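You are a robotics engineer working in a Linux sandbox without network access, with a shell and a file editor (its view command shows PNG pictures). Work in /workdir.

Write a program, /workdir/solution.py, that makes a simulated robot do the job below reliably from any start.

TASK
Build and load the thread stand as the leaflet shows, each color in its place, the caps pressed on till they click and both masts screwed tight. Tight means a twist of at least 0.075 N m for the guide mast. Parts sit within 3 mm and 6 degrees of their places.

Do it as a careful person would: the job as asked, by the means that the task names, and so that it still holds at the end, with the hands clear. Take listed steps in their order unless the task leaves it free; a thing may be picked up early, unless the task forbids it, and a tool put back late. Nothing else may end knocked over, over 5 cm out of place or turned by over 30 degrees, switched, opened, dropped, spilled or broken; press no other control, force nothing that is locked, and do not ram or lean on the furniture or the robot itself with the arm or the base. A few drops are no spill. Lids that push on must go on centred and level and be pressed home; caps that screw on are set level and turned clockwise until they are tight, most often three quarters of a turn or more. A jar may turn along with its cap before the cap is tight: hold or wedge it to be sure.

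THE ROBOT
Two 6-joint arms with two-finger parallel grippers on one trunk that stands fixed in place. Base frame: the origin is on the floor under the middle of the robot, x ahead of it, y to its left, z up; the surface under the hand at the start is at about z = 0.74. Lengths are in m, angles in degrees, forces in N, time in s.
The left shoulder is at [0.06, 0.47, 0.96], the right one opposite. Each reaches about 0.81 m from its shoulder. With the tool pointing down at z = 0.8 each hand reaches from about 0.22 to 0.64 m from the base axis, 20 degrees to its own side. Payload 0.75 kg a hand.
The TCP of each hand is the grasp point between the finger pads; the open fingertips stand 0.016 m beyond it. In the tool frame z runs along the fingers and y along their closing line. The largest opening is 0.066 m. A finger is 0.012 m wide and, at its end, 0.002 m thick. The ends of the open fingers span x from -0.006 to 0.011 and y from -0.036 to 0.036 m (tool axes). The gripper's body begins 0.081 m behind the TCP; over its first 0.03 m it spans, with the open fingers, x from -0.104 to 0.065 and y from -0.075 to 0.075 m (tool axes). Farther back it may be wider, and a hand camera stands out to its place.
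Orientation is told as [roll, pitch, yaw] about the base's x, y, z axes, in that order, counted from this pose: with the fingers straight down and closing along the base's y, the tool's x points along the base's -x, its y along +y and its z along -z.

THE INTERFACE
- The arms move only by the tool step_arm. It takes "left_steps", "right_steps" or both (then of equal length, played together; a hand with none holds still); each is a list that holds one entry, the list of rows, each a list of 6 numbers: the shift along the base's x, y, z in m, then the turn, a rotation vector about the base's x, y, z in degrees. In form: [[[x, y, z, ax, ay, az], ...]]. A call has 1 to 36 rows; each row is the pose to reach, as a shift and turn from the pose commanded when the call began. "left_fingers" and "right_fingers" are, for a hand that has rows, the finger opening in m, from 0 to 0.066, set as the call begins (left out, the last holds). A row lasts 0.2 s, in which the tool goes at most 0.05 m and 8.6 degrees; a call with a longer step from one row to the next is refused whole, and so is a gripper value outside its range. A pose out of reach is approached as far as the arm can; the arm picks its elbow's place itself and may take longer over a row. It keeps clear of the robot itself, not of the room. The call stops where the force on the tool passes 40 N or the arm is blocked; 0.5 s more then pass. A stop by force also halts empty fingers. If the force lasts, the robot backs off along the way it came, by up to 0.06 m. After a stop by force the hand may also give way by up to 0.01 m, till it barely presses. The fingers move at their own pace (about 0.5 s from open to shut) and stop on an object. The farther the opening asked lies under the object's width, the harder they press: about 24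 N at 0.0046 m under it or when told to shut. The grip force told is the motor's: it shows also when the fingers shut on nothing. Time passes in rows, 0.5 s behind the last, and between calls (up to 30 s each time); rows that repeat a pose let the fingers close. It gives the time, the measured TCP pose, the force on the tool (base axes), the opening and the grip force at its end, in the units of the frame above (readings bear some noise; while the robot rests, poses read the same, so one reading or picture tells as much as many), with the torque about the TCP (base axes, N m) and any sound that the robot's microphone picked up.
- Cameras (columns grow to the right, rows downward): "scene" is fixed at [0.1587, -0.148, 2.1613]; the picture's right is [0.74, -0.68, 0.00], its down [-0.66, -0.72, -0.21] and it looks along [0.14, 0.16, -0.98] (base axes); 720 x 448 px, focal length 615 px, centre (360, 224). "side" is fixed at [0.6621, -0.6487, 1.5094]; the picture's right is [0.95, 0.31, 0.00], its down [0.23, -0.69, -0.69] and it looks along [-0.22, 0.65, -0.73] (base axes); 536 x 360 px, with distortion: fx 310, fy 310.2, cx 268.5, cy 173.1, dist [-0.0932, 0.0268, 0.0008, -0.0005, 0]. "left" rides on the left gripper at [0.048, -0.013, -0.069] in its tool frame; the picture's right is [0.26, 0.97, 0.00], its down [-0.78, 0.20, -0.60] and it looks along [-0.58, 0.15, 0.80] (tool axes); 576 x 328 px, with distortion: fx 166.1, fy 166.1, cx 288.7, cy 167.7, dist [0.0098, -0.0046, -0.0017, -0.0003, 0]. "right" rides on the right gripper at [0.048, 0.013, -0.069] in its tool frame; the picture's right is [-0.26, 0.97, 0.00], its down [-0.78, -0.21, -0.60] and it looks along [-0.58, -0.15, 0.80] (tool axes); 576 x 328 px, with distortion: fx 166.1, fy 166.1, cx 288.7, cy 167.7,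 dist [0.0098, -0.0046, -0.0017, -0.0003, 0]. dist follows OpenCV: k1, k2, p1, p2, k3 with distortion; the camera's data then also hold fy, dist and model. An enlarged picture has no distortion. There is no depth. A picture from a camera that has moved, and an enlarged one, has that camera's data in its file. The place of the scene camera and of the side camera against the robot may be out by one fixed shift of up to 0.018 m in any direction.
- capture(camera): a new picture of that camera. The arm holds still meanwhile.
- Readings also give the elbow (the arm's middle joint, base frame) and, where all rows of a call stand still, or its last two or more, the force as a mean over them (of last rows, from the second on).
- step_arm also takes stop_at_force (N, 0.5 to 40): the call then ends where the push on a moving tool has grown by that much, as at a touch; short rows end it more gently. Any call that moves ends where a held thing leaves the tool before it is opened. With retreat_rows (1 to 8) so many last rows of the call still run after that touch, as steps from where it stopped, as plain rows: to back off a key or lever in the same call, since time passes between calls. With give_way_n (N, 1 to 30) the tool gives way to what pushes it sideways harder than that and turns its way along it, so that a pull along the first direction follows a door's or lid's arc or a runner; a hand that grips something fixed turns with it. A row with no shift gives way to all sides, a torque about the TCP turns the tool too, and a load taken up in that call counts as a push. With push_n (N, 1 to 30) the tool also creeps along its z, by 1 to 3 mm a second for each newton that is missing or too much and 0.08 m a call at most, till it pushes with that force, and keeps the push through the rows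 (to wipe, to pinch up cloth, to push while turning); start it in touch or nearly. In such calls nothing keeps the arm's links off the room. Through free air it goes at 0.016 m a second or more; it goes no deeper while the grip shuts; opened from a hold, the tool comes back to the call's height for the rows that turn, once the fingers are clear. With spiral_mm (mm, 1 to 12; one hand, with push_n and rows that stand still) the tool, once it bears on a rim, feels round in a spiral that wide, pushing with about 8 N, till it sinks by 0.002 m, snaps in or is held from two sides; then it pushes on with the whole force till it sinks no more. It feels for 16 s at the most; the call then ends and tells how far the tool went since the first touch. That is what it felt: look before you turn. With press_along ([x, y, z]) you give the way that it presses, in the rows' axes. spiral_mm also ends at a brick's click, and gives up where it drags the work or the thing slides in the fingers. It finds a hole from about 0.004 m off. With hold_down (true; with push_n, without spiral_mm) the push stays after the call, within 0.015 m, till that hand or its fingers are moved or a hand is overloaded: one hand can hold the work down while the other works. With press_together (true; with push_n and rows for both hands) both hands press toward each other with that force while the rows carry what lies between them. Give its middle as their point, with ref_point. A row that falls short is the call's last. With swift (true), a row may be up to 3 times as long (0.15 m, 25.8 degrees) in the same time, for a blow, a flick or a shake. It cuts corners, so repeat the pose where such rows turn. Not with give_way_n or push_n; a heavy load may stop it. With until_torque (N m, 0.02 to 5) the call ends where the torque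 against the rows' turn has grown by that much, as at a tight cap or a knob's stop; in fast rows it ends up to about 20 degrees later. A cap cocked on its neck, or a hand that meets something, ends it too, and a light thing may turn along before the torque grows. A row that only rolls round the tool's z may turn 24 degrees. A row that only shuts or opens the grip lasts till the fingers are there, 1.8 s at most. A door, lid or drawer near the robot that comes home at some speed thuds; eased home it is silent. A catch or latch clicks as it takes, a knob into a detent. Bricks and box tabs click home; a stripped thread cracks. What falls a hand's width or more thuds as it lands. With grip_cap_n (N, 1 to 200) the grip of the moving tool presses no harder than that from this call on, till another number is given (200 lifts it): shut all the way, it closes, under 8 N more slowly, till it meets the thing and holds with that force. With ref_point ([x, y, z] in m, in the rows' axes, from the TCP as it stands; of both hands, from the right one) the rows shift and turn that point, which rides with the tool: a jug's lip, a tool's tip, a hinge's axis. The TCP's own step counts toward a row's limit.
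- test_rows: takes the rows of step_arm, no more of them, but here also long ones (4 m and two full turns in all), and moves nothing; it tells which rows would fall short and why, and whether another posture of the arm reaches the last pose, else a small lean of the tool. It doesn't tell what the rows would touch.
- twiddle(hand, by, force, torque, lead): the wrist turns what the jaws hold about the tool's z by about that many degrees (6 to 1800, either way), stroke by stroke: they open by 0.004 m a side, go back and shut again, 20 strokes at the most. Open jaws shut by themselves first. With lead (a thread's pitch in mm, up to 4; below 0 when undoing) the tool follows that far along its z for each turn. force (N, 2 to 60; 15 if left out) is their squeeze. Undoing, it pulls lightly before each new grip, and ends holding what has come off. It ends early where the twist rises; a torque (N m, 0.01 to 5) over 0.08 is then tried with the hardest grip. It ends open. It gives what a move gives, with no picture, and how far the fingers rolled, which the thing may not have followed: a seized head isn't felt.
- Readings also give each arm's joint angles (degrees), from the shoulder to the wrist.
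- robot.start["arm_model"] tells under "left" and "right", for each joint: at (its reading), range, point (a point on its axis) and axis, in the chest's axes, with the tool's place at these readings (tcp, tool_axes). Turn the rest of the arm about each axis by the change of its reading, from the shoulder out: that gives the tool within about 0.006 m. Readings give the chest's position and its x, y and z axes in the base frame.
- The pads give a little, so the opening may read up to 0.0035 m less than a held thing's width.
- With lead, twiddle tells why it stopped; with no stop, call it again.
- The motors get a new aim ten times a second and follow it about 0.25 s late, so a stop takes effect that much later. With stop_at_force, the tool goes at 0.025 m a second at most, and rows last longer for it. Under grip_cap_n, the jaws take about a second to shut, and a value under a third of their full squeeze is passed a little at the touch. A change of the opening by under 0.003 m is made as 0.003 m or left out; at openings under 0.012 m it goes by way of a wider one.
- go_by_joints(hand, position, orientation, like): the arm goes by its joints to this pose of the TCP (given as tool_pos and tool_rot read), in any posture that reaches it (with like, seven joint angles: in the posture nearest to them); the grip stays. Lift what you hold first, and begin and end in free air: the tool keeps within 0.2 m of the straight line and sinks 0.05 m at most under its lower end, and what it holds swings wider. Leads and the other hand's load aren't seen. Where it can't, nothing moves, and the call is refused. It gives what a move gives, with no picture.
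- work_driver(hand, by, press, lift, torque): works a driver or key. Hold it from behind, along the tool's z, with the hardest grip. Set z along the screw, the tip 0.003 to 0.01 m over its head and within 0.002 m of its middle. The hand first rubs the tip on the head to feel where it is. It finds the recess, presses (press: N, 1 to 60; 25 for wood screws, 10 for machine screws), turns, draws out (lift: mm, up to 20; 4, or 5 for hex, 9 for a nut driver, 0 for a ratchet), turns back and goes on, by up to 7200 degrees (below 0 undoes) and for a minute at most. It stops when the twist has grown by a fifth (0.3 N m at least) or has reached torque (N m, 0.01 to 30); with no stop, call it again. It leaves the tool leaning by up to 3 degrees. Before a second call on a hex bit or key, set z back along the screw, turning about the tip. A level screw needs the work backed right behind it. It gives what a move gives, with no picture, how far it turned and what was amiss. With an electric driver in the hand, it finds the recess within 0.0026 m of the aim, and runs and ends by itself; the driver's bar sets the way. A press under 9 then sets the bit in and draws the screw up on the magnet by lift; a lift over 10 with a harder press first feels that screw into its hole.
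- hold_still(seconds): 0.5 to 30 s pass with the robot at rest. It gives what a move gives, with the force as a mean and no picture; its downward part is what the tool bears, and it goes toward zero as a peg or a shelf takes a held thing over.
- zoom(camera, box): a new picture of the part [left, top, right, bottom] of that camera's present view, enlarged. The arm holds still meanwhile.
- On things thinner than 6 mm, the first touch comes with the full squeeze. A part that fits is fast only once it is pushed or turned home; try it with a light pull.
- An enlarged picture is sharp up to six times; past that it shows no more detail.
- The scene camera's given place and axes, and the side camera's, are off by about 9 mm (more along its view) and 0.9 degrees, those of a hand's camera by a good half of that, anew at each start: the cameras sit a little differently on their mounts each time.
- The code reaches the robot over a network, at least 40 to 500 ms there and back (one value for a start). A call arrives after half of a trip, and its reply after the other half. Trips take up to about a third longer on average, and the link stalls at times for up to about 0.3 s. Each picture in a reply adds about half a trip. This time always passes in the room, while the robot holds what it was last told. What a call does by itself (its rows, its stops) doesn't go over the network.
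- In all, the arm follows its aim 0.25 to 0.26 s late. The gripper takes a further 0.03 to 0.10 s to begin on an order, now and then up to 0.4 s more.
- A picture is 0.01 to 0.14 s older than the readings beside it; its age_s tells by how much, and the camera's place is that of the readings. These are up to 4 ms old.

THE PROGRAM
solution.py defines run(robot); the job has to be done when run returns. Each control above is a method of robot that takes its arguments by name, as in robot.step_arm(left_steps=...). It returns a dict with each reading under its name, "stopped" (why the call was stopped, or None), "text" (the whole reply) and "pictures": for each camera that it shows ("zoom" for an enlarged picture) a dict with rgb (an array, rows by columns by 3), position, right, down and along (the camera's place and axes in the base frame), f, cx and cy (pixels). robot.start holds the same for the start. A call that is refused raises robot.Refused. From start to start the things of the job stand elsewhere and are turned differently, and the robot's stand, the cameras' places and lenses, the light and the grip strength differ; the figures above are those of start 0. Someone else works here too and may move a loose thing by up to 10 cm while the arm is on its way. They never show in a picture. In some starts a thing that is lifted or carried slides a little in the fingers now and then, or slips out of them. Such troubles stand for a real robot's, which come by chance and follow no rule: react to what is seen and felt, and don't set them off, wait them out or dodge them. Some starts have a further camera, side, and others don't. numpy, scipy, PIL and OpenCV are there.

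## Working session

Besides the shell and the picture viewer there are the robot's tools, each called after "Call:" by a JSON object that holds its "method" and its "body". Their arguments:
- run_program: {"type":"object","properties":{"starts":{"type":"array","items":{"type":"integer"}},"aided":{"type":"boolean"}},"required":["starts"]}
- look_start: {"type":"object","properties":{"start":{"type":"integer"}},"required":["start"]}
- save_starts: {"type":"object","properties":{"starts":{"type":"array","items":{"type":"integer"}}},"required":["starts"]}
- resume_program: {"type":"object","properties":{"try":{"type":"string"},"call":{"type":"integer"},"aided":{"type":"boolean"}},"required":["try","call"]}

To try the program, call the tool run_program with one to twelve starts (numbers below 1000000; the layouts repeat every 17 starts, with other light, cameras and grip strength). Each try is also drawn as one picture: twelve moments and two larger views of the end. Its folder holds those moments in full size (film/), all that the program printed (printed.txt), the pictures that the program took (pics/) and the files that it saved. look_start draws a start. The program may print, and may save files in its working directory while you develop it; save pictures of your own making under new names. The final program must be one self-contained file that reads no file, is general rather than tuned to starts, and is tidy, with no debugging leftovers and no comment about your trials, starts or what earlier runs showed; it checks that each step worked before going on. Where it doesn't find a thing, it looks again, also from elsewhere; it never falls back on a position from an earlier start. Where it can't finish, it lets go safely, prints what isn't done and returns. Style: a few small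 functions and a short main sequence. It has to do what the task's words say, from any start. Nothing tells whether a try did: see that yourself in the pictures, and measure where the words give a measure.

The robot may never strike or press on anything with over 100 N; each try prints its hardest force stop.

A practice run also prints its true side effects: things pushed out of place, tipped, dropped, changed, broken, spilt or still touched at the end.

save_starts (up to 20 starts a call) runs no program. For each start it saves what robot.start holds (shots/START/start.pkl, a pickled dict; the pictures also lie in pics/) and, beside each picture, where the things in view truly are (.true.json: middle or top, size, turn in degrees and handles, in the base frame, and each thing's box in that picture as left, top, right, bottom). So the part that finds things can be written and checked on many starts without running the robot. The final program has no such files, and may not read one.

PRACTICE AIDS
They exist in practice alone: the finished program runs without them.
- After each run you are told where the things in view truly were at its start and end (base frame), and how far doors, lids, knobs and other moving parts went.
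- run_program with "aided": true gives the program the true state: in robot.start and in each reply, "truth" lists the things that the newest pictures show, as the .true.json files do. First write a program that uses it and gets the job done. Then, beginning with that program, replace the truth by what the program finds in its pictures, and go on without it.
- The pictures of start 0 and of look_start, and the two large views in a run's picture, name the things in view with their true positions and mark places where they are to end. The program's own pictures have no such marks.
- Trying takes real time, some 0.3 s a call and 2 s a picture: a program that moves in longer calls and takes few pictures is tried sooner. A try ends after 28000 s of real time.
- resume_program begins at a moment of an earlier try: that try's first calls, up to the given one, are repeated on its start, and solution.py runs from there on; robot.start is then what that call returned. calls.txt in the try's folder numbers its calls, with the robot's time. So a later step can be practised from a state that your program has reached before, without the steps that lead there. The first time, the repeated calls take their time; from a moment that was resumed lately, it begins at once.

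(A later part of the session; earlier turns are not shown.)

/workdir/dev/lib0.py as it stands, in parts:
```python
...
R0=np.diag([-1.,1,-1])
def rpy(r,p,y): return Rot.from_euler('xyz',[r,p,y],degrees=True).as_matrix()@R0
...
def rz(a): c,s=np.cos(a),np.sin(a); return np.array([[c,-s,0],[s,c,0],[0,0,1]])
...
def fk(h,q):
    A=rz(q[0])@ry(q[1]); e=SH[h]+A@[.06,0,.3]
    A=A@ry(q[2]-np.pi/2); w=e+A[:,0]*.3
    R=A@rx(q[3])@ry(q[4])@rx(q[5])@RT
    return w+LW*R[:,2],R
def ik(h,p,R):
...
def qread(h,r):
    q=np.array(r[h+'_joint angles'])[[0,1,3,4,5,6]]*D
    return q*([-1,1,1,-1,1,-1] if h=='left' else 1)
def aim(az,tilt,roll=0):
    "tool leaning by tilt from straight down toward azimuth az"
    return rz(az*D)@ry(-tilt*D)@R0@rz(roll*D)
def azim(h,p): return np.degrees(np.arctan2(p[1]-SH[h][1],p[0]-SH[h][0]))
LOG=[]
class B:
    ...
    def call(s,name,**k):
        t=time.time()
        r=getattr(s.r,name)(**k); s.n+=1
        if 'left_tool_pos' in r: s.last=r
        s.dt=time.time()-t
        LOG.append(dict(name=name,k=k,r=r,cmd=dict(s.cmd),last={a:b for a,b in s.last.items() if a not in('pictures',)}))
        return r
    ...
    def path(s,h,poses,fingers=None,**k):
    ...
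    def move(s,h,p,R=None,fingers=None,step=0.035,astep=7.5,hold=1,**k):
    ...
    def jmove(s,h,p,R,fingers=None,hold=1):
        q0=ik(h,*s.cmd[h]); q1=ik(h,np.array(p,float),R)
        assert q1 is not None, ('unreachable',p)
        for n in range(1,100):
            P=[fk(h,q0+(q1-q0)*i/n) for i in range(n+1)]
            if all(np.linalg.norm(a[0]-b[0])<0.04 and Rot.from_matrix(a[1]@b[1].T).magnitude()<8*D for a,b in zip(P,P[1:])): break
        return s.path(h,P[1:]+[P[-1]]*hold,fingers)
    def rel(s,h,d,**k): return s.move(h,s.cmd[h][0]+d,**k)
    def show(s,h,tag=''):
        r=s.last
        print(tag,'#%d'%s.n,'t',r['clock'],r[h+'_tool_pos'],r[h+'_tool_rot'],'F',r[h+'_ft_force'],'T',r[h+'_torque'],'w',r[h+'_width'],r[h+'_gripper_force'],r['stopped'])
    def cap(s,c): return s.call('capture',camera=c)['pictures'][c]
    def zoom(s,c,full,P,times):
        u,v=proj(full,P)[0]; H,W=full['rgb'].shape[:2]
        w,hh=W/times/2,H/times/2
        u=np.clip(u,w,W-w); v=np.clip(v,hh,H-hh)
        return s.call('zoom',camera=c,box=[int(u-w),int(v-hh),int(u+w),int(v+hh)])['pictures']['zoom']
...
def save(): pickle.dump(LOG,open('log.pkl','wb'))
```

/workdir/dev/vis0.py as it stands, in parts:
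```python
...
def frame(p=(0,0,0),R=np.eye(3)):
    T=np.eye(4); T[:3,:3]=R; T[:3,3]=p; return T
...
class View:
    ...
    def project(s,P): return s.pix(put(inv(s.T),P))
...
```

```bash
cd /workdir; cat dev/lib0.py > solution.py; cat >> solution.py <<'EOF'
def torpy(R): return [float(x) for x in Rot.from_matrix(R@R0).as_euler('xyz',degrees=True)]
def run(robot):
    b=B(robot)
    b.jmove('right',[0.25,-0.6,1.0],aim(-35,0))
    for h,P,tilt in [('left',[.45,.08,.90],40),('left',[.42,.35,.90],0),('right',[.48,-.2,.90],30)]:
        P=np.array(P); R=aim(azim(h,P),tilt)
        if h=='right': b.jmove('left',[0.25,0.6,1.0],aim(35,0))
        r=b.call('go_by_joints',hand=h,position=[float(x) for x in P],orientation=torpy(R)); b.cmd[h]=(P,R); b.show(h,'gbj')
        q0=ik(h,P,R)
        amp=np.array([.5,1,1,1,1,1])*np.array([1,-1,1,1,-1,1])
        for a in [0,0,.3,.6,.9,1.2,1.5,1.8,2.1,1.8,1.5,1.2,.9,.6,.3,0,-.3,-.6,-.9,-1.2,-1.5,-1.5,-1.5,-1.2,-.9,-.6,-.3,0,.3,.6,.9,-3,3,-3,0]:
            b.path(h,[fk(h,q0+a*amp*D)]*3); LOG[-1]['tag']=(h,a)
    save()
EOF
cat > /tmp/m.py <<'EOF'
import sys,glob; sys.path.insert(0,'dev')
from lib0 import *
np.set_printoptions(linewidth=200,suppress=True)
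L=pickle.load(open(sorted(glob.glob('runs/*/log.pkl'))[-1],'rb'))
k=0
for e in L:
    if 'tag' not in e: continue
    h,a=e['tag']; r=e['r']; q=ik(h,np.array(r[h+'_tool_pos']),rpy(*r[h+'_tool_rot'])); qc=ik(h,*e['cmd'][h])
    p,R=fk(h,q); J=np.array([np.r_[fk(h,q+d)[0]-p,Rot.from_matrix(fk(h,q+d)[1]@R.T).as_rotvec()]/1e-5 for d in np.eye(6)*1e-5])
    tau=J@np.r_[r[h+'_ft_force'],r[h+'_torque']]
    k+=1
    if k<=35 or k%35 in(1,9,21,23,32,33,34,0): print(h[0],'%4.1f'%a,np.round((qc-q)/D,2),np.round(tau,2))
EOF
```

```text
(no output)
```

Call:
{"method": "run_program", "body": {"starts": [2]}}

```text
start 2: the program crashed; ended at 44 s after 35 calls; force stops 0; side effects: none; picture: runs/006_start2/film.png
truly, at the start (base frame, m): thread stand base middle [0.465, 0.05, 0.759], turned -90.0 degrees; cone pin middle [0.5, -0.17, 0.791], turned -90.0 degrees; cone seat middle [0.321, 0.301, 0.756], turned 116.0 degrees; thread cone middle [0.62, 0.218, 0.775], turned -53.0 degrees; cone pin middle [0.5, -0.22, 0.791], turned -90.0 degrees; cone seat middle [0.418, 0.387, 0.756], turned 137.0 degrees; thread cone middle [0.592, 0.506, 0.775], turned -158.0 degrees; cone pin middle [0.5, -0.27, 0.791], turned -90.0 degrees; cone seat middle [0.407, 0.547, 0.756], turned -123.0 degrees; thread cone middle [0.45, 0.292, 0.775], turned -114.0 degrees; spool pin middle [0.45, -0.195, 0.784], turned -90.0 degrees; thread reel middle [0.318, 0.201, 0.765], turned 161.0 degrees; spool pin middle [0.45, -0.245, 0.784], turned -90.0 degrees; thread reel middle [0.305, 0.106, 0.765], turned 148.0 degrees; wound bobbin middle [0.594, -0.255, 0.746], turned -88.0 degrees; thread guide middle [0.602, -0.007, 0.756], turned -86.0 degrees
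truly, at the end (base frame, m): thread stand base middle [0.465, 0.05, 0.759], turned -90.0 degrees; cone pin middle [0.5, -0.17, 0.791], turned -90.0 degrees; cone seat middle [0.321, 0.301, 0.756], turned 116.0 degrees; thread cone middle [0.62, 0.218, 0.775], turned -53.0 degrees; cone pin middle [0.5, -0.22, 0.791], turned -90.0 degrees; cone seat middle [0.418, 0.387, 0.756], turned 137.0 degrees; thread cone middle [0.592, 0.506, 0.775], turned -158.0 degrees; cone pin middle [0.5, -0.27, 0.791], turned -90.0 degrees; cone seat middle [0.407, 0.547, 0.756], turned -123.0 degrees; thread cone middle [0.45, 0.292, 0.775], turned -114.0 degrees; spool pin middle [0.45, -0.195, 0.784], turned -90.0 degrees; thread reel middle [0.318, 0.201, 0.765], turned 161.0 degrees; spool pin middle [0.45, -0.245, 0.784], turned -90.0 degrees; thread reel middle [0.305, 0.106, 0.765], turned 148.0 degrees; wound bobbin middle [0.594, -0.255, 0.746], turned -88.0 degrees; thread guide middle [0.602, -0.007, 0.756], turned -86.0 degrees
gbj #2 t 6.4 [0.448, 0.0796, 0.8975] [-0.1, -39.0, -45.0] F [1.0, -1.3, 4.3] T [0.18, 0.18, 0.0] w 0.066 0.1 None
Traceback (most recent call last):
  File "solution.py", line 98, in run
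    b.path(h,[fk(h,q0+a*amp*D)]*3); LOG[-1]['tag']=(h,a)
    ~~~~~~^^^^^^^^^^^^^^^^^^^^^^^^
  File "solution.py", line 55, in path
    r=s.call('step_arm',**k)
  File "solution.py", line 40, in call
    r=getattr(s.r,name)(**k); s.n+=1
Refused: row 1 steps farther than a row can; nothing moved
```

```bash
cd /workdir; python3 /tmp/m.py
```

```text
(no output)
```

```bash
cd /workdir; sed -i 's/.9,-3,3,-3,0\]/.9,-1.5,1.5,-1.5,0]/' solution.py; echo ok
```

```text
ok
```

Call:
{"method": "run_program", "body": {"starts": [2]}}

```text
start 2: the program ran to its end; ended at 136 s after 110 calls; force stops 0; side effects: none; picture: runs/007_start2/film.png
truly, at the start (base frame, m): thread stand base middle [0.465, 0.05, 0.759], turned -90.0 degrees; cone pin middle [0.5, -0.17, 0.791], turned -90.0 degrees; cone seat middle [0.321, 0.301, 0.756], turned 116.0 degrees; thread cone middle [0.62, 0.218, 0.775], turned -53.0 degrees; cone pin middle [0.5, -0.22, 0.791], turned -90.0 degrees; cone seat middle [0.418, 0.387, 0.756], turned 137.0 degrees; thread cone middle [0.592, 0.506, 0.775], turned -158.0 degrees; cone pin middle [0.5, -0.27, 0.791], turned -90.0 degrees; cone seat middle [0.407, 0.547, 0.756], turned -123.0 degrees; thread cone middle [0.45, 0.292, 0.775], turned -114.0 degrees; spool pin middle [0.45, -0.195, 0.784], turned -90.0 degrees; thread reel middle [0.318, 0.201, 0.765], turned 161.0 degrees; spool pin middle [0.45, -0.245, 0.784], turned -90.0 degrees; thread reel middle [0.305, 0.106, 0.765], turned 148.0 degrees; wound bobbin middle [0.594, -0.255, 0.746], turned -88.0 degrees; thread guide middle [0.602, -0.007, 0.756], turned -86.0 degrees
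truly, at the end (base frame, m): thread stand base middle [0.465, 0.05, 0.759], turned -90.0 degrees; cone pin middle [0.5, -0.17, 0.791], turned -90.0 degrees; cone seat middle [0.321, 0.301, 0.756], turned 116.0 degrees; thread cone middle [0.62, 0.218, 0.775], turned -53.0 degrees; cone pin middle [0.5, -0.22, 0.791], turned -90.0 degrees; cone seat middle [0.418, 0.387, 0.756], turned 137.0 degrees; thread cone middle [0.592, 0.506, 0.775], turned -158.0 degrees; cone pin middle [0.5, -0.27, 0.791], turned -90.0 degrees; cone seat middle [0.407, 0.547, 0.756], turned -123.0 degrees; thread cone middle [0.45, 0.292, 0.775], turned -114.0 degrees; spool pin middle [0.45, -0.195, 0.784], turned -90.0 degrees; thread reel middle [0.318, 0.201, 0.765], turned 161.0 degrees; spool pin middle [0.45, -0.245, 0.784], turned -90.0 degrees; thread reel middle [0.305, 0.106, 0.765], turned 148.0 degrees; wound bobbin middle [0.594, -0.255, 0.746], turned -88.0 degrees; thread guide middle [0.602, -0.007, 0.756], turned -86.0 degrees
gbj #2 t 6.4 [0.4478, 0.08, 0.897] [-0.3, -39.3, -44.8] F [0.9, -1.3, 4.3] T [0.19, 0.17, -0.01] w 0.066 0.1 None
gbj #38 t 49.0 [0.4188, 0.3492, 0.8859] [0.0, 1.6, -18.6] F [8.3, -3.0, -3.1] T [-0.1, -0.23, 0.01] w 0.066 0.1 None
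gbj #75 t 94.8 [0.4759, -0.2042, 0.8943] [0.0, -28.6, 32.7] F [-6.5, -3.9, 1.8] T [-0.13, 0.24, 0.0] w 0.066 0.0 None
```

```bash
cd /workdir; python3 /tmp/m.py
```

```text
l  0.0 [ 0.08 -0.22 -0.06  0.61 -0.43 -0.44] [-0.04 -2.02 -1.52  0.02 -0.36  0.02]
l  0.0 [ 0.08 -0.29  0.02  0.4  -0.53 -0.16] [ 0.14 -1.82 -1.17  0.01 -0.24 -0.01]
l  0.3 [ 0.12 -0.57 -0.11  0.2  -0.22  0.06] [-0.2  -1.37 -1.55 -0.09 -0.45 -0.06]
l  0.6 [ 0.18 -0.88  0.05 -0.03 -0.47  0.33] [-0.33 -1.45 -2.62 -0.12 -1.14 -0.09]
l  0.9 [ 0.23 -1.17 -0.1  -0.23 -0.21  0.19] [ 0.3  -0.72 -2.13 -0.04 -0.88 -0.07]
l  1.2 [ 0.18 -1.48  0.21 -0.1  -0.6   0.34] [-0.68 -0.4  -1.3  -0.06 -0.61  0.01]
l  1.5 [ 0.3  -1.75 -0.13 -1.19 -0.25  1.34] [ 0.35  0.3  -1.93 -0.01 -0.83 -0.05]
l  1.8 [ 0.29 -2.08  0.08 -0.44 -0.31  0.94] [-0.16  0.36 -2.16  0.04 -0.94  0.04]
l  2.1 [ 0.18 -2.32 -0.06  0.04 -0.27  0.01] [-0.65  1.04 -2.28 -0.02 -1.09  0.03]
l  1.8 [-0.01 -1.97 -0.39 -0.19  0.08  0.24] [ 0.56  1.59  0.3   0.05  0.02 -0.01]
l  1.5 [-0.07 -1.66 -0.65 -0.15  0.1  -0.03] [0.19 1.98 2.46 0.02 0.87 0.01]
l  1.2 [-0.11 -1.42 -0.74  0.17  0.12 -0.53] [0.07 2.03 2.64 0.1  0.93 0.08]
l  0.9 [-0.07 -1.02 -0.72 -0.13  0.07  0.17] [ 0.57  1.03  2.4  -0.    0.95 -0.05]
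l  0.6 [-0.03 -0.72 -0.87 -0.6   0.31  0.33] [ 0.29  0.67  2.43 -0.02  1.01 -0.03]
l  0.3 [-0.16 -0.43 -0.71  0.3  -0.05 -0.57] [-0.09 -0.58  0.97  0.07  0.5   0.07]
l  0.0 [-0.09 -0.17 -0.9   0.11  0.17 -0.02] [-0.15 -0.13  2.55  0.    1.23  0.01]
l -0.3 [-0.1  -0.01 -1.09 -0.59  0.4   0.32] [0.12 0.1  2.85 0.04 1.34 0.03]
l -0.6 [-0.18 -0.11 -0.87  0.18  0.19 -0.39] [ 0.33 -0.34  2.15  0.11  0.98  0.05]
l -0.9 [-0.18 -0.17 -0.67  0.44 -0.14 -0.54] [-0.57  0.23  2.86 -0.03  1.28  0.02]
l -1.2 [-0.2  -0.2  -0.68  0.62 -0.17 -0.7 ] [ 0.06  0.14  2.12 -0.03  1.14 -0.03]
l -1.5 [-0.13 -0.16 -0.98  0.11  0.2  -0.32] [ 0.26 -0.13  2.3   0.1   1.15  0.05]
l -1.5 [-0.12 -0.19 -0.9   0.07  0.16 -0.26] [-0.12 -0.09  2.55  0.02  1.27  0.02]
l -1.5 [-0.11 -0.21 -0.84  0.05  0.12 -0.24] [ 0.09 -0.49  1.75  0.08  0.92  0.06]
l -1.2 [ 0.05 -0.52 -0.49 -0.65 -0.14  0.78] [ 0.83  0.36  1.9   0.04  0.8  -0.06]
l -0.9 [ 0.08 -0.85 -0.14  0.46 -0.38 -0.43] [-0.38 -0.73 -1.4  -0.   -0.44  0.04]
l -0.6 [ 0.15 -1.12 -0.09  0.48 -0.36 -0.01] [-0.12 -0.75 -1.91 -0.12 -0.73 -0.09]
l -0.3 [ 0.21 -1.41 -0.25 -0.6   0.06  0.74] [ 0.45 -0.27 -1.62  0.01 -0.63 -0.03]
l  0.0 [ 0.12 -1.72  0.05  0.61 -0.23 -0.56] [-0.21 -0.07 -2.22  0.01 -0.95  0.04]
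l  0.3 [ 0.21 -1.99 -0.01 -0.31 -0.4   0.22] [ 0.05  0.01 -2.7  -0.   -1.25 -0.01]
l  0.6 [ 0.22 -2.27  0.18  0.15 -0.7   0.17] [ 0.08  0.66 -2.45  0.06 -1.17  0.04]
l  0.9 [ 0.15 -2.56 -0.09 -0.44 -0.13  0.77] [-0.56  0.97 -2.49  0.01 -1.2   0.06]
l -1.5 [-0.06 -0.31 -0.64 -0.23  0.03  0.15] [0.85 0.01 2.76 0.17 1.26 0.06]
l  1.5 [-0.02 -2.44  0.18 -0.21 -0.55  0.12] [ 0.23  1.23 -2.19  0.   -1.06 -0.02]
l -1.5 [-0.14 -0.31 -0.51 -0.34  0.08  0.02] [0.02 0.08 2.61 0.1  1.19 0.08]
l  0.0 [ 0.25 -1.77  0.09 -0.17 -0.42  0.36] [-0.43 -0.33 -2.43  0.02 -1.01  0.05]
l  0.0 [ 0.12 -2.06 -0.1   0.    0.46  0.05] [ 0.01  0.02 -3.27 -0.   -2.38  0.01]
l  2.1 [ 0.34 -2.19  0.15  0.12 -0.19  0.23] [ 0.01  0.46 -2.73 -0.06 -1.78 -0.05]
l -1.5 [-0.24 -0.2  -0.56 -0.19  0.3  -0.16] [-0.27  0.55  3.04 -0.01  1.57  0.05]
l -1.5 [-0.22 -0.26 -0.43 -0.19  0.22 -0.14] [0.04 0.37 2.36 0.16 1.22 0.02]
l -1.5 [-0.23 -0.1  -0.64 -0.06  0.09 -0.1 ] [-0.12  0.7   2.96  0.04  1.45  0.06]
l  1.5 [ 0.23 -2.14  0.13  0.2  -0.36  0.16] [-0.25  0.3  -2.63 -0.21 -1.72 -0.09]
l -1.5 [-0.09 -0.13 -0.76 -0.3   0.31 -0.16] [0.37 0.96 3.67 0.3  1.75 0.04]
l  0.0 [ 0.34 -1.62  0.09  0.03 -0.36  0.67] [-0.27 -0.43 -2.65 -0.23 -1.32 -0.04]
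r  0.0 [ 0.06 -0.14 -0.6  -0.02 -0.46  0.04] [-0.22  0.11  2.56  0.01  1.58  0.05]
r  2.1 [ 0.06 -2.23  0.17  0.62 -0.43 -0.34] [-0.29  0.85 -2.   -0.1  -1.2  -0.06]
r -1.5 [-0.02 -0.22 -0.69 -0.08  0.06 -0.26] [0.18 0.08 2.47 0.07 1.26 0.01]
r -1.5 [ 0.   -0.24 -0.64 -0.11  0.14 -0.21] [ 0.03 -0.17  2.35  0.07  1.27  0.04]
r -1.5 [-0.09 -0.24 -0.77  0.08  0.37 -0.38] [0.03 0.37 2.82 0.07 1.36 0.05]
r  1.5 [ 0.3  -2.41  0.2  -0.04 -0.54  0.51] [-0.14  0.87 -2.63 -0.1  -1.48 -0.06]
r -1.5 [ 0.14 -0.21 -0.57 -0.53 -0.07  0.37] [-0.08 -0.09  2.08  0.11  1.14  0.09]
r  0.0 [ 0.34 -1.71 -0.12 -0.19 -0.17  0.53] [-0.26  0.11 -2.38 -0.07 -1.21 -0.02]
```

```bash
cd /workdir; cat > /tmp/m.py <<'EOF'
import sys,glob; sys.path.insert(0,'dev')
from lib0 import *
np.set_printoptions(linewidth=200,suppress=True)
L=pickle.load(open(sorted(glob.glob('runs/*/log.pkl'))[-1],'rb'))
k=0
for e in L:
    if 'tag' not in e: continue
    h,a=e['tag']; r=e['r']; p,R=np.array(r[h+'_tool_pos']),rpy(*r[h+'_tool_rot']); pc,Rc=e['cmd'][h]
    k+=1; qc=ik(h,pc,Rc); A=rz(qc[0])
    if k<=24 or 36<=k<50: print(h[0],'%4.1f'%a,np.round((p-pc)@A*1e3,1),np.round(Rot.from_matrix(R@Rc.T).as_rotvec(degrees=True)@A,2),np.round((qc-qread(h,r))/D,2),np.round(r[h+'_ft_force']@A,1),np.round(r[h+'_torque']@A,2))
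EOF
python3 /tmp/m.py
```

```text
l  0.0 [-1.7 -1.4 -3.4] [-0.23  0.7  -0.09] [ 0.1  -0.31  0.12  0.4  -0.61 -0.3 ] [ 0.8 -0.1  4.1] [0.03 0.28 0.  ]
l  0.0 [-1.6 -1.2 -3.8] [-0.23  0.8   0.01] [ 0.1  -0.31  0.12  0.4  -0.51 -0.3 ] [-0.1  0.2  3.7] [0.01 0.21 0.02]
l  0.3 [-1.8 -1.4 -6.7] [-0.21  0.9   0.04] [ 0.15 -0.71  0.02  0.3  -0.21 -0.  ] [ 2.5 -0.4  2.7] [-0.06  0.28  0.03]
l  0.6 [-1.9 -1.6 -9.1] [-0.18  1.29  0.07] [ 0.2  -1.01  0.22  0.   -0.51  0.3 ] [ 5.9 -0.7  2. ] [-0.05  0.04  0.07]
l  0.9 [ -2.3  -1.9 -12.3] [ 0.08  1.47 -0.21] [ 0.25 -1.31  0.02 -0.2  -0.31  0.1 ] [6.2 0.4 0.9] [-0.06  0.18  0.05]
l  1.2 [ -2.   -1.6 -14. ] [-0.13  1.86  0.03] [ 0.1  -1.61  0.32  0.2  -0.61  0.  ] [ 3.7 -1.2  0.3] [0.01 0.01 0.  ]
l  1.5 [ -3.2  -1.7 -18.1] [0.13 2.11 0.07] [ 0.25 -1.81  0.02 -1.   -0.41  1.1 ] [ 8.1  0.6 -1.1] [-0.05  0.27  0.02]
l  1.8 [ -2.6  -2.3 -20.1] [-0.23  2.31  0.18] [ 0.3  -2.11  0.12 -0.5  -0.31  0.9 ] [ 9.  -0.3 -1.3] [ 0.05  0.29 -0.01]
l  2.1 [ -3.5  -1.7 -23.1] [-0.03  2.65 -0.14] [ 0.15 -2.41  0.02  0.3  -0.31 -0.3 ] [11.2 -1.2 -2.9] [0.05 0.27 0.  ]
l  1.8 [ -4.1   0.2 -21.3] [0.   2.29 0.08] [ 0.   -2.11 -0.28 -0.3  -0.01  0.3 ] [ 2.9  1.  -3.2] [0.   0.06 0.01]
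l  1.5 [ -5.2   0.8 -19.9] [ 0.14  2.21 -0.03] [-0.05 -1.71 -0.48 -0.1  -0.01 -0.1 ] [-4.2  0.3 -3.5] [ 0.01 -0.23  0.  ]
l  1.2 [ -5.3   0.8 -18.1] [ 0.2   2.04 -0.21] [-0.1  -1.41 -0.68  0.    0.09 -0.4 ] [-4.8  0.2 -3.6] [ 0.08 -0.27 -0.04]
l  0.9 [ -4.9   0.8 -14.4] [0.   1.67 0.13] [-0.05 -1.11 -0.58 -0.3  -0.01  0.3 ] [-6.4  1.  -1.5] [-0.04 -0.24  0.03]
l  0.6 [ -4.8   0.8 -11.9] [ 0.28  1.28 -0.05] [ 0.   -0.81 -0.68 -0.6   0.19  0.3 ] [-7.4  0.5 -0.7] [-0.06 -0.23 -0.01]
l  0.3 [-4.6  1.2 -9. ] [ 0.11  1.2  -0.11] [-0.15 -0.51 -0.48  0.4  -0.21 -0.7 ] [-5.1 -0.1  1.5] [ 0.07 -0.1  -0.03]
l  0.0 [-4.7  0.8 -7.2] [-0.08  0.9   0.14] [-0.1  -0.31 -0.78 -0.1  -0.01  0.1 ] [-9.8 -0.3  1.2] [ 0.02 -0.13  0.  ]
l -0.3 [-5.   1.5 -6.4] [0.28 0.7  0.03] [-0.05 -0.11 -0.98 -0.7   0.29  0.4 ] [-10.3   0.3   0.8] [ 0.01 -0.16 -0.03]
l -0.6 [-4.4  1.5 -6.4] [ 0.09  0.79 -0.02] [-0.1  -0.21 -0.68 -0.1   0.09 -0.1 ] [-9.   0.6  1.3] [ 0.09 -0.25  0.  ]
l -0.9 [-4.3  1.3 -6.3] [-0.03  0.97 -0.  ] [-0.15 -0.21 -0.68  0.3  -0.11 -0.4 ] [-10.2  -1.1   0.4] [ 0.04 -0.27  0.01]
l -1.2 [-4.5  1.2 -6.7] [-0.09  1.05 -0.02] [-0.2  -0.31 -0.58  0.5  -0.21 -0.7 ] [-7.3  0.1  0.9] [-0.06  0.1  -0.01]
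l -1.5 [-5.1  1.2 -7.5] [ 0.1   0.93 -0.05] [-0.15 -0.21 -0.78 -0.    0.09 -0.3 ] [-8.8  0.5  1.3] [ 0.06 -0.08 -0.02]
l -1.5 [-4.8  1.  -7.4] [ 0.1   0.93 -0.05] [-0.15 -0.31 -0.78 -0.    0.09 -0.3 ] [-9.7 -0.2  1.3] [ 0.02 -0.11 -0.01]
l -1.5 [-4.6  1.  -7.3] [ 0.1   0.93 -0.05] [-0.15 -0.31 -0.68  0.1   0.09 -0.3 ] [-7.7  0.3  1.8] [ 0.04 -0.08 -0.04]
l -1.2 [-3.8  0.2 -8.5] [0.07 1.15 0.2 ] [ 0.   -0.61 -0.38 -0.6  -0.21  0.6 ] [-6.3  1.4 -0.2] [-0.02 -0.22  0.06]
l  0.0 [ -1.4  -0.8 -14.1] [ 0.    1.7  -0.07] [ 0.07 -2.13 -0.01  0.    0.34 -0.  ] [10.5  0.  -2.8] [-0.02 -0.26 -0.01]
l  0.0 [ -1.6  -0.5 -13.8] [ 0.    1.7  -0.07] [ 0.07 -2.13 -0.01  0.    0.34 -0.  ] [ 9.4  0.3 -2.5] [ 0.01 -0.24  0.02]
l  0.3 [ -1.5  -2.2 -14. ] [-0.25  2.    0.23] [ 0.22 -2.33  0.19  0.3   0.04  0.3 ] [10.4 -0.7 -3.7] [-0.01 -0.28  0.  ]
l  0.6 [ -2.2  -2.8 -14.2] [-0.2   2.3   0.13] [ 0.27 -2.43  0.29  0.2  -0.26  0.3 ] [ 8.8 -0.8 -2.1] [-0.07 -0.    0.03]
l  0.9 [ -2.7  -1.8 -14.2] [-0.05  2.09 -0.07] [ 0.22 -2.13 -0.01  0.1   0.04  0.  ] [10.9 -1.2 -1.5] [-0.07  0.24  0.06]
l  1.2 [ -2.4  -2.2 -14.4] [-0.31  2.28  0.33] [ 0.17 -2.33  0.19  0.4  -0.26  0.2 ] [ 9.3 -0.9 -2.6] [-0.09  0.11  0.09]
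l  1.5 [ -2.1  -1.5 -13.9] [0.03 2.46 0.24] [ 0.22 -2.43  0.39  0.   -0.56  0.4 ] [ 8.7  0.8 -3. ] [-0.01  0.11  0.  ]
l  1.8 [ -2.8  -3.  -13.6] [-0.22  2.45  0.04] [ 0.37 -2.33  0.29  0.3  -0.56  0.2 ] [10.6 -0.7 -1.5] [0.   0.23 0.05]
l  2.1 [ -2.1  -2.6 -13.7] [-0.1   2.22 -0.05] [ 0.32 -2.33  0.29  0.1  -0.26  0.1 ] [10.3 -0.  -2.4] [-0.06  0.27  0.06]
l  1.8 [ -2.9  -0.7 -12.9] [ 0.16  1.93 -0.15] [ 0.17 -1.93 -0.01 -0.2  -0.06  0.1 ] [ 3.  -0.2 -4.2] [ 0.05 -0.26 -0.05]
l  1.5 [ -4.   -0.3 -12.1] [ 0.02  1.96 -0.06] [ 0.02 -1.63 -0.31  0.   -0.06 -0.1 ] [-1.2 -0.2 -4.5] [ 0.06 -0.25 -0.04]
l  1.2 [ -4.3   0.7 -11.1] [ 0.28  1.56 -0.37] [ 0.07 -1.33 -0.61 -0.3   0.24 -0.2 ] [-0.1  0.8 -3.4] [ 0.02 -0.11 -0.07]
l  0.9 [-4.1  0.9 -9.7] [ 0.12  1.18 -0.17] [-0.08 -1.03 -0.71 -0.2   0.54 -0.3 ] [-5.2  0.4 -3.3] [ 0.05 -0.28 -0.06]
l  0.6 [-4.4  1.2 -7.8] [ 0.28  0.99 -0.07] [-0.03 -0.73 -0.71 -0.3   0.34 -0.  ] [-6.8  0.5 -2.6] [ 0.06 -0.24 -0.02]
```

```bash
cd /workdir; cat dev/lib0.py > solution.py; cat >> solution.py <<'EOF'
def torpy(R): return [float(x) for x in Rot.from_matrix(R@R0).as_euler('xyz',degrees=True)]
def run(robot):
  try:
    b=B(robot)
    def gbj(h,P,R):
        P=np.array(P); b.call('go_by_joints',hand=h,position=[float(x) for x in P],orientation=torpy(R)); b.cmd[h]=(P,R); b.show(h,'gbj')
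    b.jmove('right',[0.25,-0.6,1.0],aim(-35,0))
    sc=b.cap('scene'); h='left'
    P=np.array([.55,.40,1.12]); v=P-sc['position']; v/=np.linalg.norm(v)
    z=np.array([1,-.1,0.]); z-=v*(z@v); z/=np.linalg.norm(z)
    for x in (v,np.cross(z,v)):
        R=np.c_[x,np.cross(z,x),z]
        gbj(h,P,R)
        for w in (.066,.02):
            b.rel(h,[0,0,0],fingers=w,hold=3); b.zoom('scene',sc,P-z*.06,2.4); b.zoom('scene',sc,P-z*.03,5)
    P=np.array([.44,.25,.90]); R=aim(azim(h,P),0)
    gbj(h,P,R); b.rel(h,[0,0,0],fingers=0,hold=3)
    P=np.array([.465,.225,.90]); R=aim(0,0); b.move(h,P,R); b.move(h,P-[0,0,.125],R,hold=3); b.show(h)
    for i in range(10):
        b.rel(h,[0,-.004,0],hold=2); b.show(h)
    b.rel(h,[0,.02,0]); b.rel(h,[0,0,.15])
  finally:
    save()
EOF
```

```text
(no output)
```

Call:
{"method": "run_program", "body": {"starts": [2]}}

```text
start 2: the program crashed; ended at 4 s after 3 calls; force stops 0; side effects: none; picture: runs/008_start2/film.png
truly, at the start (base frame, m): thread stand base middle [0.465, 0.05, 0.759], turned -90.0 degrees; cone pin middle [0.5, -0.17, 0.791], turned -90.0 degrees; cone seat middle [0.321, 0.301, 0.756], turned 116.0 degrees; thread cone middle [0.62, 0.218, 0.775], turned -53.0 degrees; cone pin middle [0.5, -0.22, 0.791], turned -90.0 degrees; cone seat middle [0.418, 0.387, 0.756], turned 137.0 degrees; thread cone middle [0.592, 0.506, 0.775], turned -158.0 degrees; cone pin middle [0.5, -0.27, 0.791], turned -90.0 degrees; cone seat middle [0.407, 0.547, 0.756], turned -123.0 degrees; thread cone middle [0.45, 0.292, 0.775], turned -114.0 degrees; spool pin middle [0.45, -0.195, 0.784], turned -90.0 degrees; thread reel middle [0.318, 0.201, 0.765], turned 161.0 degrees; spool pin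 middle [0.45, -0.245, 0.784], turned -90.0 degrees; thread reel middle [0.305, 0.106, 0.765], turned 148.0 degrees; wound bobbin middle [0.594, -0.255, 0.746], turned -88.0 degrees; thread guide middle [0.602, -0.007, 0.756], turned -86.0 degrees
truly, at the end (base frame, m): thread stand base middle [0.465, 0.05, 0.759], turned -90.0 degrees; cone pin middle [0.5, -0.17, 0.791], turned -90.0 degrees; cone seat middle [0.321, 0.301, 0.756], turned 116.0 degrees; thread cone middle [0.62, 0.218, 0.775], turned -53.0 degrees; cone pin middle [0.5, -0.22, 0.791], turned -90.0 degrees; cone seat middle [0.418, 0.387, 0.756], turned 137.0 degrees; thread cone middle [0.592, 0.506, 0.775], turned -158.0 degrees; cone pin middle [0.5, -0.27, 0.791], turned -90.0 degrees; cone seat middle [0.407, 0.547, 0.756], turned -123.0 degrees; thread cone middle [0.45, 0.292, 0.775], turned -114.0 degrees; spool pin middle [0.45, -0.195, 0.784], turned -90.0 degrees; thread reel middle [0.318, 0.201, 0.765], turned 161.0 degrees; spool pin middle [0.45, -0.245, 0.784], turned -90.0 degrees; thread reel middle [0.305, 0.106, 0.765], turned 148.0 degrees; wound bobbin middle [0.594, -0.255, 0.746], turned -88.0 degrees; thread guide middle [0.602, -0.007, 0.756], turned -86.0 degrees
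Traceback (most recent call last):
  File "solution.py", line 99, in run
    gbj(h,P,R)
    ~~~^^^^^^^
  File "solution.py", line 92, in gbj
    P=np.array(P); b.call('go_by_joints',hand=h,position=[float(x) for x in P],orientation=torpy(R)); b.cmd[h]=(P,R); b.show(h,'gbj')
                   ~~~~~~^^^^^^^^^^^^^^^^^^^^^^^^^^^^^^^^^^^^^^^^^^^^^^^^^^^^^^^^^^^^^^^^^^^^^^^^^^^
  File "solution.py", line 40, in call
    r=getattr(s.r,name)(**k); s.n+=1
Refused: it found no way there; nothing moved
```

```bash
cd /workdir; cat > /tmp/m.py <<'EOF'
import sys,glob; sys.path.insert(0,'dev')
from lib0 import *; from vis0 import *
from PIL import Image
L=pickle.load(open(sorted(glob.glob('runs/*/log.pkl'))[-1],'rb'))
E=[e for e in L if e['name']=='zoom']; ims=[]
for k,e in enumerate(E):
    if k not in (0,2,4): continue
    v=View(e['r']['pictures']['zoom']); r=e['last']; T=frame(r['left_tool_pos'],rpy(*r['left_tool_rot']))
    z,a=np.meshgrid(np.arange(-220,50,1/3)*MM,np.arange(-130,130,1/3)*MM)
    P=np.stack([0*z,a,z],-1) if k<4 else np.stack([a,0*z,z],-1)
    uv=v.project(put(T,P)).astype(np.float32); im=cv2.remap(v.rgb,uv,None,cv2.INTER_CUBIC)
    im=(255*(im/255.)**.6).astype(np.uint8)
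    for g in range(-220,50,20): cv2.line(im,((g+220)*3,0),((g+220)*3,779),(0,120,255),1); cv2.putText(im,str(g),((g+220)*3+2,12),0,.4,(255,0,0))
    for g in range(-120,130,20): cv2.line(im,(0,(g+130)*3),(809,(g+130)*3),(0,120,255),1); cv2.putText(im,str(g),(2,(g+130)*3-2),0,.4,(255,0,0))
    ims.append(im)
Image.fromarray(np.hstack([ims[0],ims[2]])).save('/tmp/a.png')
EOF
python3 /tmp/m.py
```

```text
Traceback (most recent call last):
  File "/tmp/m.py", line 16, in <module>
    Image.fromarray(np.hstack([ims[0],ims[2]])).save('/tmp/a.png')
                               ~~~^^^
IndexError: list index out of range
```

View /tmp/a.png

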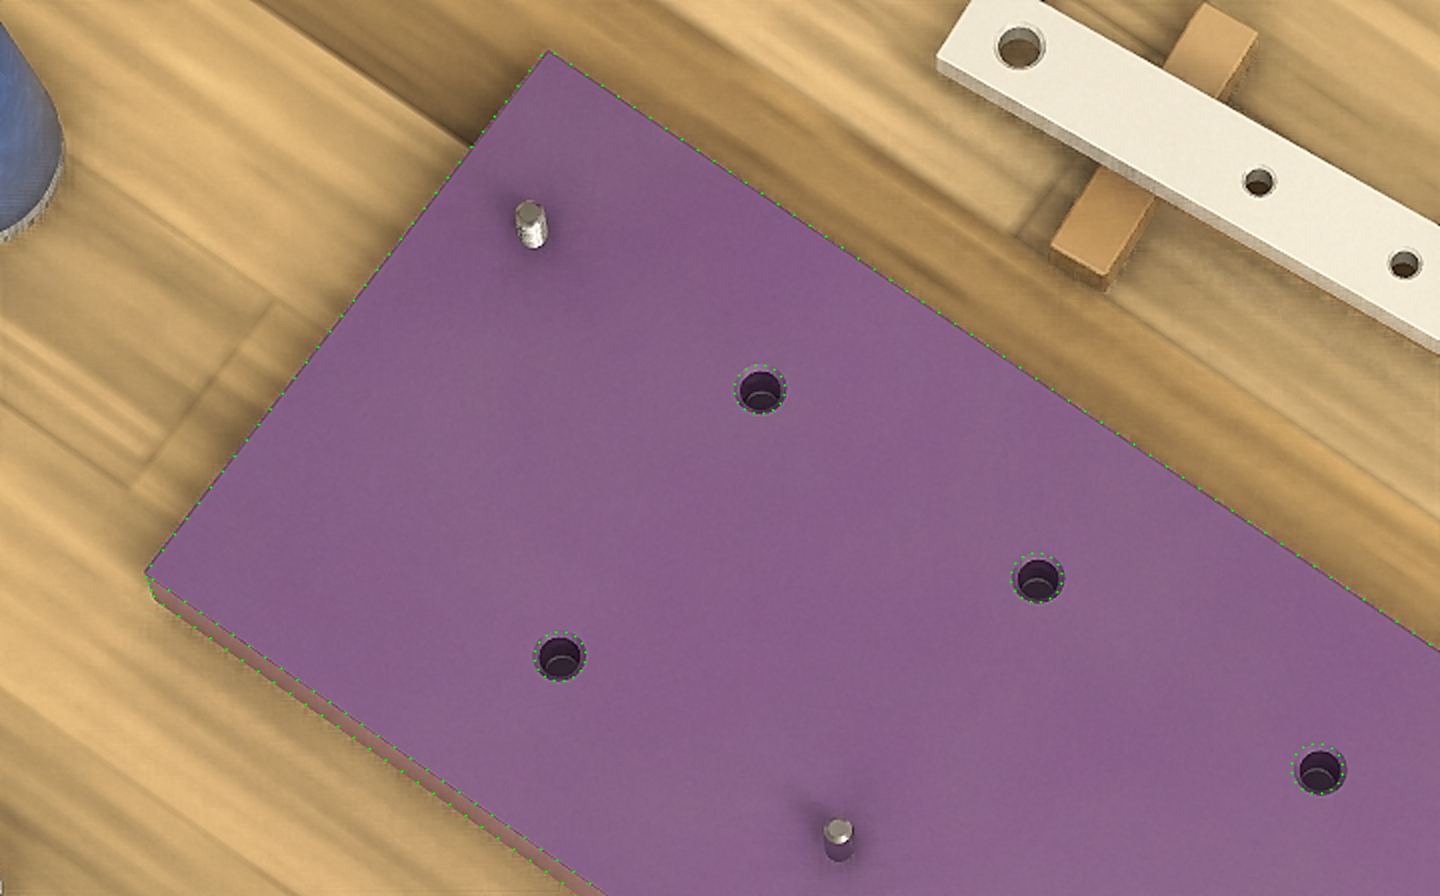

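```bash
cd /workdir; python3 - <<'EOF'
s=open('solution.py').read()
s=s.replace("P=np.array([.55,.40,1.12])","P=np.array([.44,.05,1.0])").replace("z=np.array([1,-.1,0.])","z=np.array([.1,-1,0.])")
s=s.replace("        gbj(h,P,R)\n        for w","        print(ik(h,P,R)/D); b.jmove(h,P,R)\n        for w").replace("    gbj(h,P,R); b.rel(h,[0,0,0],fingers=0","    b.jmove(h,P+[0,0,.1],R); b.rel(h,[0,0,0],fingers=0")
open('solution.py','w').write(s)
EOF
```

```text
(no output)
```

Call:
{"method": "run_program", "body": {"starts": [2]}}

```text
start 2: the program ran to its end; ended at 52 s after 32 calls; force stops 0; side effects: none; picture: runs/009_start2/film.png
truly, at the start (base frame, m): thread stand base middle [0.465, 0.05, 0.759], turned -90.0 degrees; cone pin middle [0.5, -0.17, 0.791], turned -90.0 degrees; cone seat middle [0.321, 0.301, 0.756], turned 116.0 degrees; thread cone middle [0.62, 0.218, 0.775], turned -53.0 degrees; cone pin middle [0.5, -0.22, 0.791], turned -90.0 degrees; cone seat middle [0.418, 0.387, 0.756], turned 137.0 degrees; thread cone middle [0.592, 0.506, 0.775], turned -158.0 degrees; cone pin middle [0.5, -0.27, 0.791], turned -90.0 degrees; cone seat middle [0.407, 0.547, 0.756], turned -123.0 degrees; thread cone middle [0.45, 0.292, 0.775], turned -114.0 degrees; spool pin middle [0.45, -0.195, 0.784], turned -90.0 degrees; thread reel middle [0.318, 0.201, 0.765], turned 161.0 degrees; spool pin middle [0.45, -0.245, 0.784], turned -90.0 degrees; thread reel middle [0.305, 0.106, 0.765], turned 148.0 degrees; wound bobbin middle [0.594, -0.255, 0.746], turned -88.0 degrees; thread guide middle [0.602, -0.007, 0.756], turned -86.0 degrees
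truly, at the end (base frame, m): thread stand base middle [0.466, 0.043, 0.759], turned -90.0 degrees; cone pin middle [0.5, -0.17, 0.791], turned -90.0 degrees; cone seat middle [0.321, 0.301, 0.756], turned 116.0 degrees; thread cone middle [0.62, 0.218, 0.775], turned -53.0 degrees; cone pin middle [0.5, -0.22, 0.791], turned -90.0 degrees; cone seat middle [0.418, 0.387, 0.756], turned 137.0 degrees; thread cone middle [0.592, 0.506, 0.775], turned -158.0 degrees; cone pin middle [0.5, -0.27, 0.791], turned -90.0 degrees; cone seat middle [0.407, 0.547, 0.756], turned -123.0 degrees; thread cone middle [0.45, 0.292, 0.775], turned -114.0 degrees; spool pin middle [0.45, -0.195, 0.784], turned -90.0 degrees; thread reel middle [0.318, 0.201, 0.765], turned 161.0 degrees; spool pin middle [0.45, -0.245, 0.784], turned -90.0 degrees; thread reel middle [0.305, 0.106, 0.765], turned 148.0 degrees; wound bobbin middle [0.594, -0.255, 0.746], turned -88.0 degrees; thread guide middle [0.602, -0.007, 0.756], turned -86.0 degrees
[ -32.5813444    23.88948024  102.60496783 -108.94613179   52.21468409
  145.11258367]
[ -32.5813444    23.88948024  102.60496783 -108.94613179   52.21468409
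 -124.88741633]
 #20 t 37.2 [0.4658, 0.2241, 0.779] [-0.6, -0.4, -0.2] F [1.3, -0.1, 3.7] T [0.14, 0.21, -0.02] w 0.0 24.3 None
 #21 t 38.4 [0.4635, 0.2218, 0.7776] [-0.5, -0.2, -0.2] F [-3.1, 3.2, 3.2] T [0.08, 0.06, -0.01] w 0.0 24.0 None
 #22 t 39.6 [0.4621, 0.219, 0.7765] [-0.5, -0.1, -0.2] F [-8.4, 6.3, 2.1] T [-0.13, -0.24, -0.03] w 0.0 24.8 None
 #23 t 40.7 [0.4616, 0.2154, 0.7763] [-0.5, -0.1, -0.2] F [-8.3, 6.3, 3.0] T [-0.12, -0.25, 0.0] w 0.0 24.3 None
 #24 t 41.9 [0.4618, 0.2118, 0.7777] [-0.5, -0.2, -0.2] F [-8.8, 7.3, 2.5] T [-0.14, -0.22, 0.0] w 0.0 24.1 None
 #25 t 43.1 [0.4616, 0.2083, 0.7779] [-0.5, -0.1, -0.2] F [-9.8, 6.2, 2.7] T [-0.18, -0.21, 0.0] w 0.0 24.4 None
 #26 t 44.2 [0.4619, 0.2068, 0.7765] [-0.3, 0.0, -0.1] F [-8.6, 8.2, 2.9] T [-0.17, -0.14, -0.02] w 0.0 23.7 None
 #27 t 45.4 [0.462, 0.2066, 0.7765] [0.2, 0.3, -0.1] F [-12.0, 12.6, 5.1] T [-0.16, -0.18, -0.06] w 0.0 23.9 None
 #28 t 46.6 [0.4629, 0.206, 0.7766] [0.5, 0.3, 0.0] F [-12.3, 15.8, 5.9] T [-0.12, -0.1, -0.03] w 0.0 24.1 None
 #29 t 47.8 [0.4642, 0.2034, 0.7766] [0.5, 0.2, 0.0] F [-11.1, 15.6, 4.9] T [-0.11, -0.15, -0.02] w 0.0 24.5 None
 #30 t 48.9 [0.4652, 0.1999, 0.7765] [0.5, 0.1, 0.1] F [-10.7, 16.5, 4.9] T [-0.1, -0.13, -0.06] w 0.0 24.5 None
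```

```bash
cd /workdir; python3 /tmp/m.py
```

```text
(no output)
```

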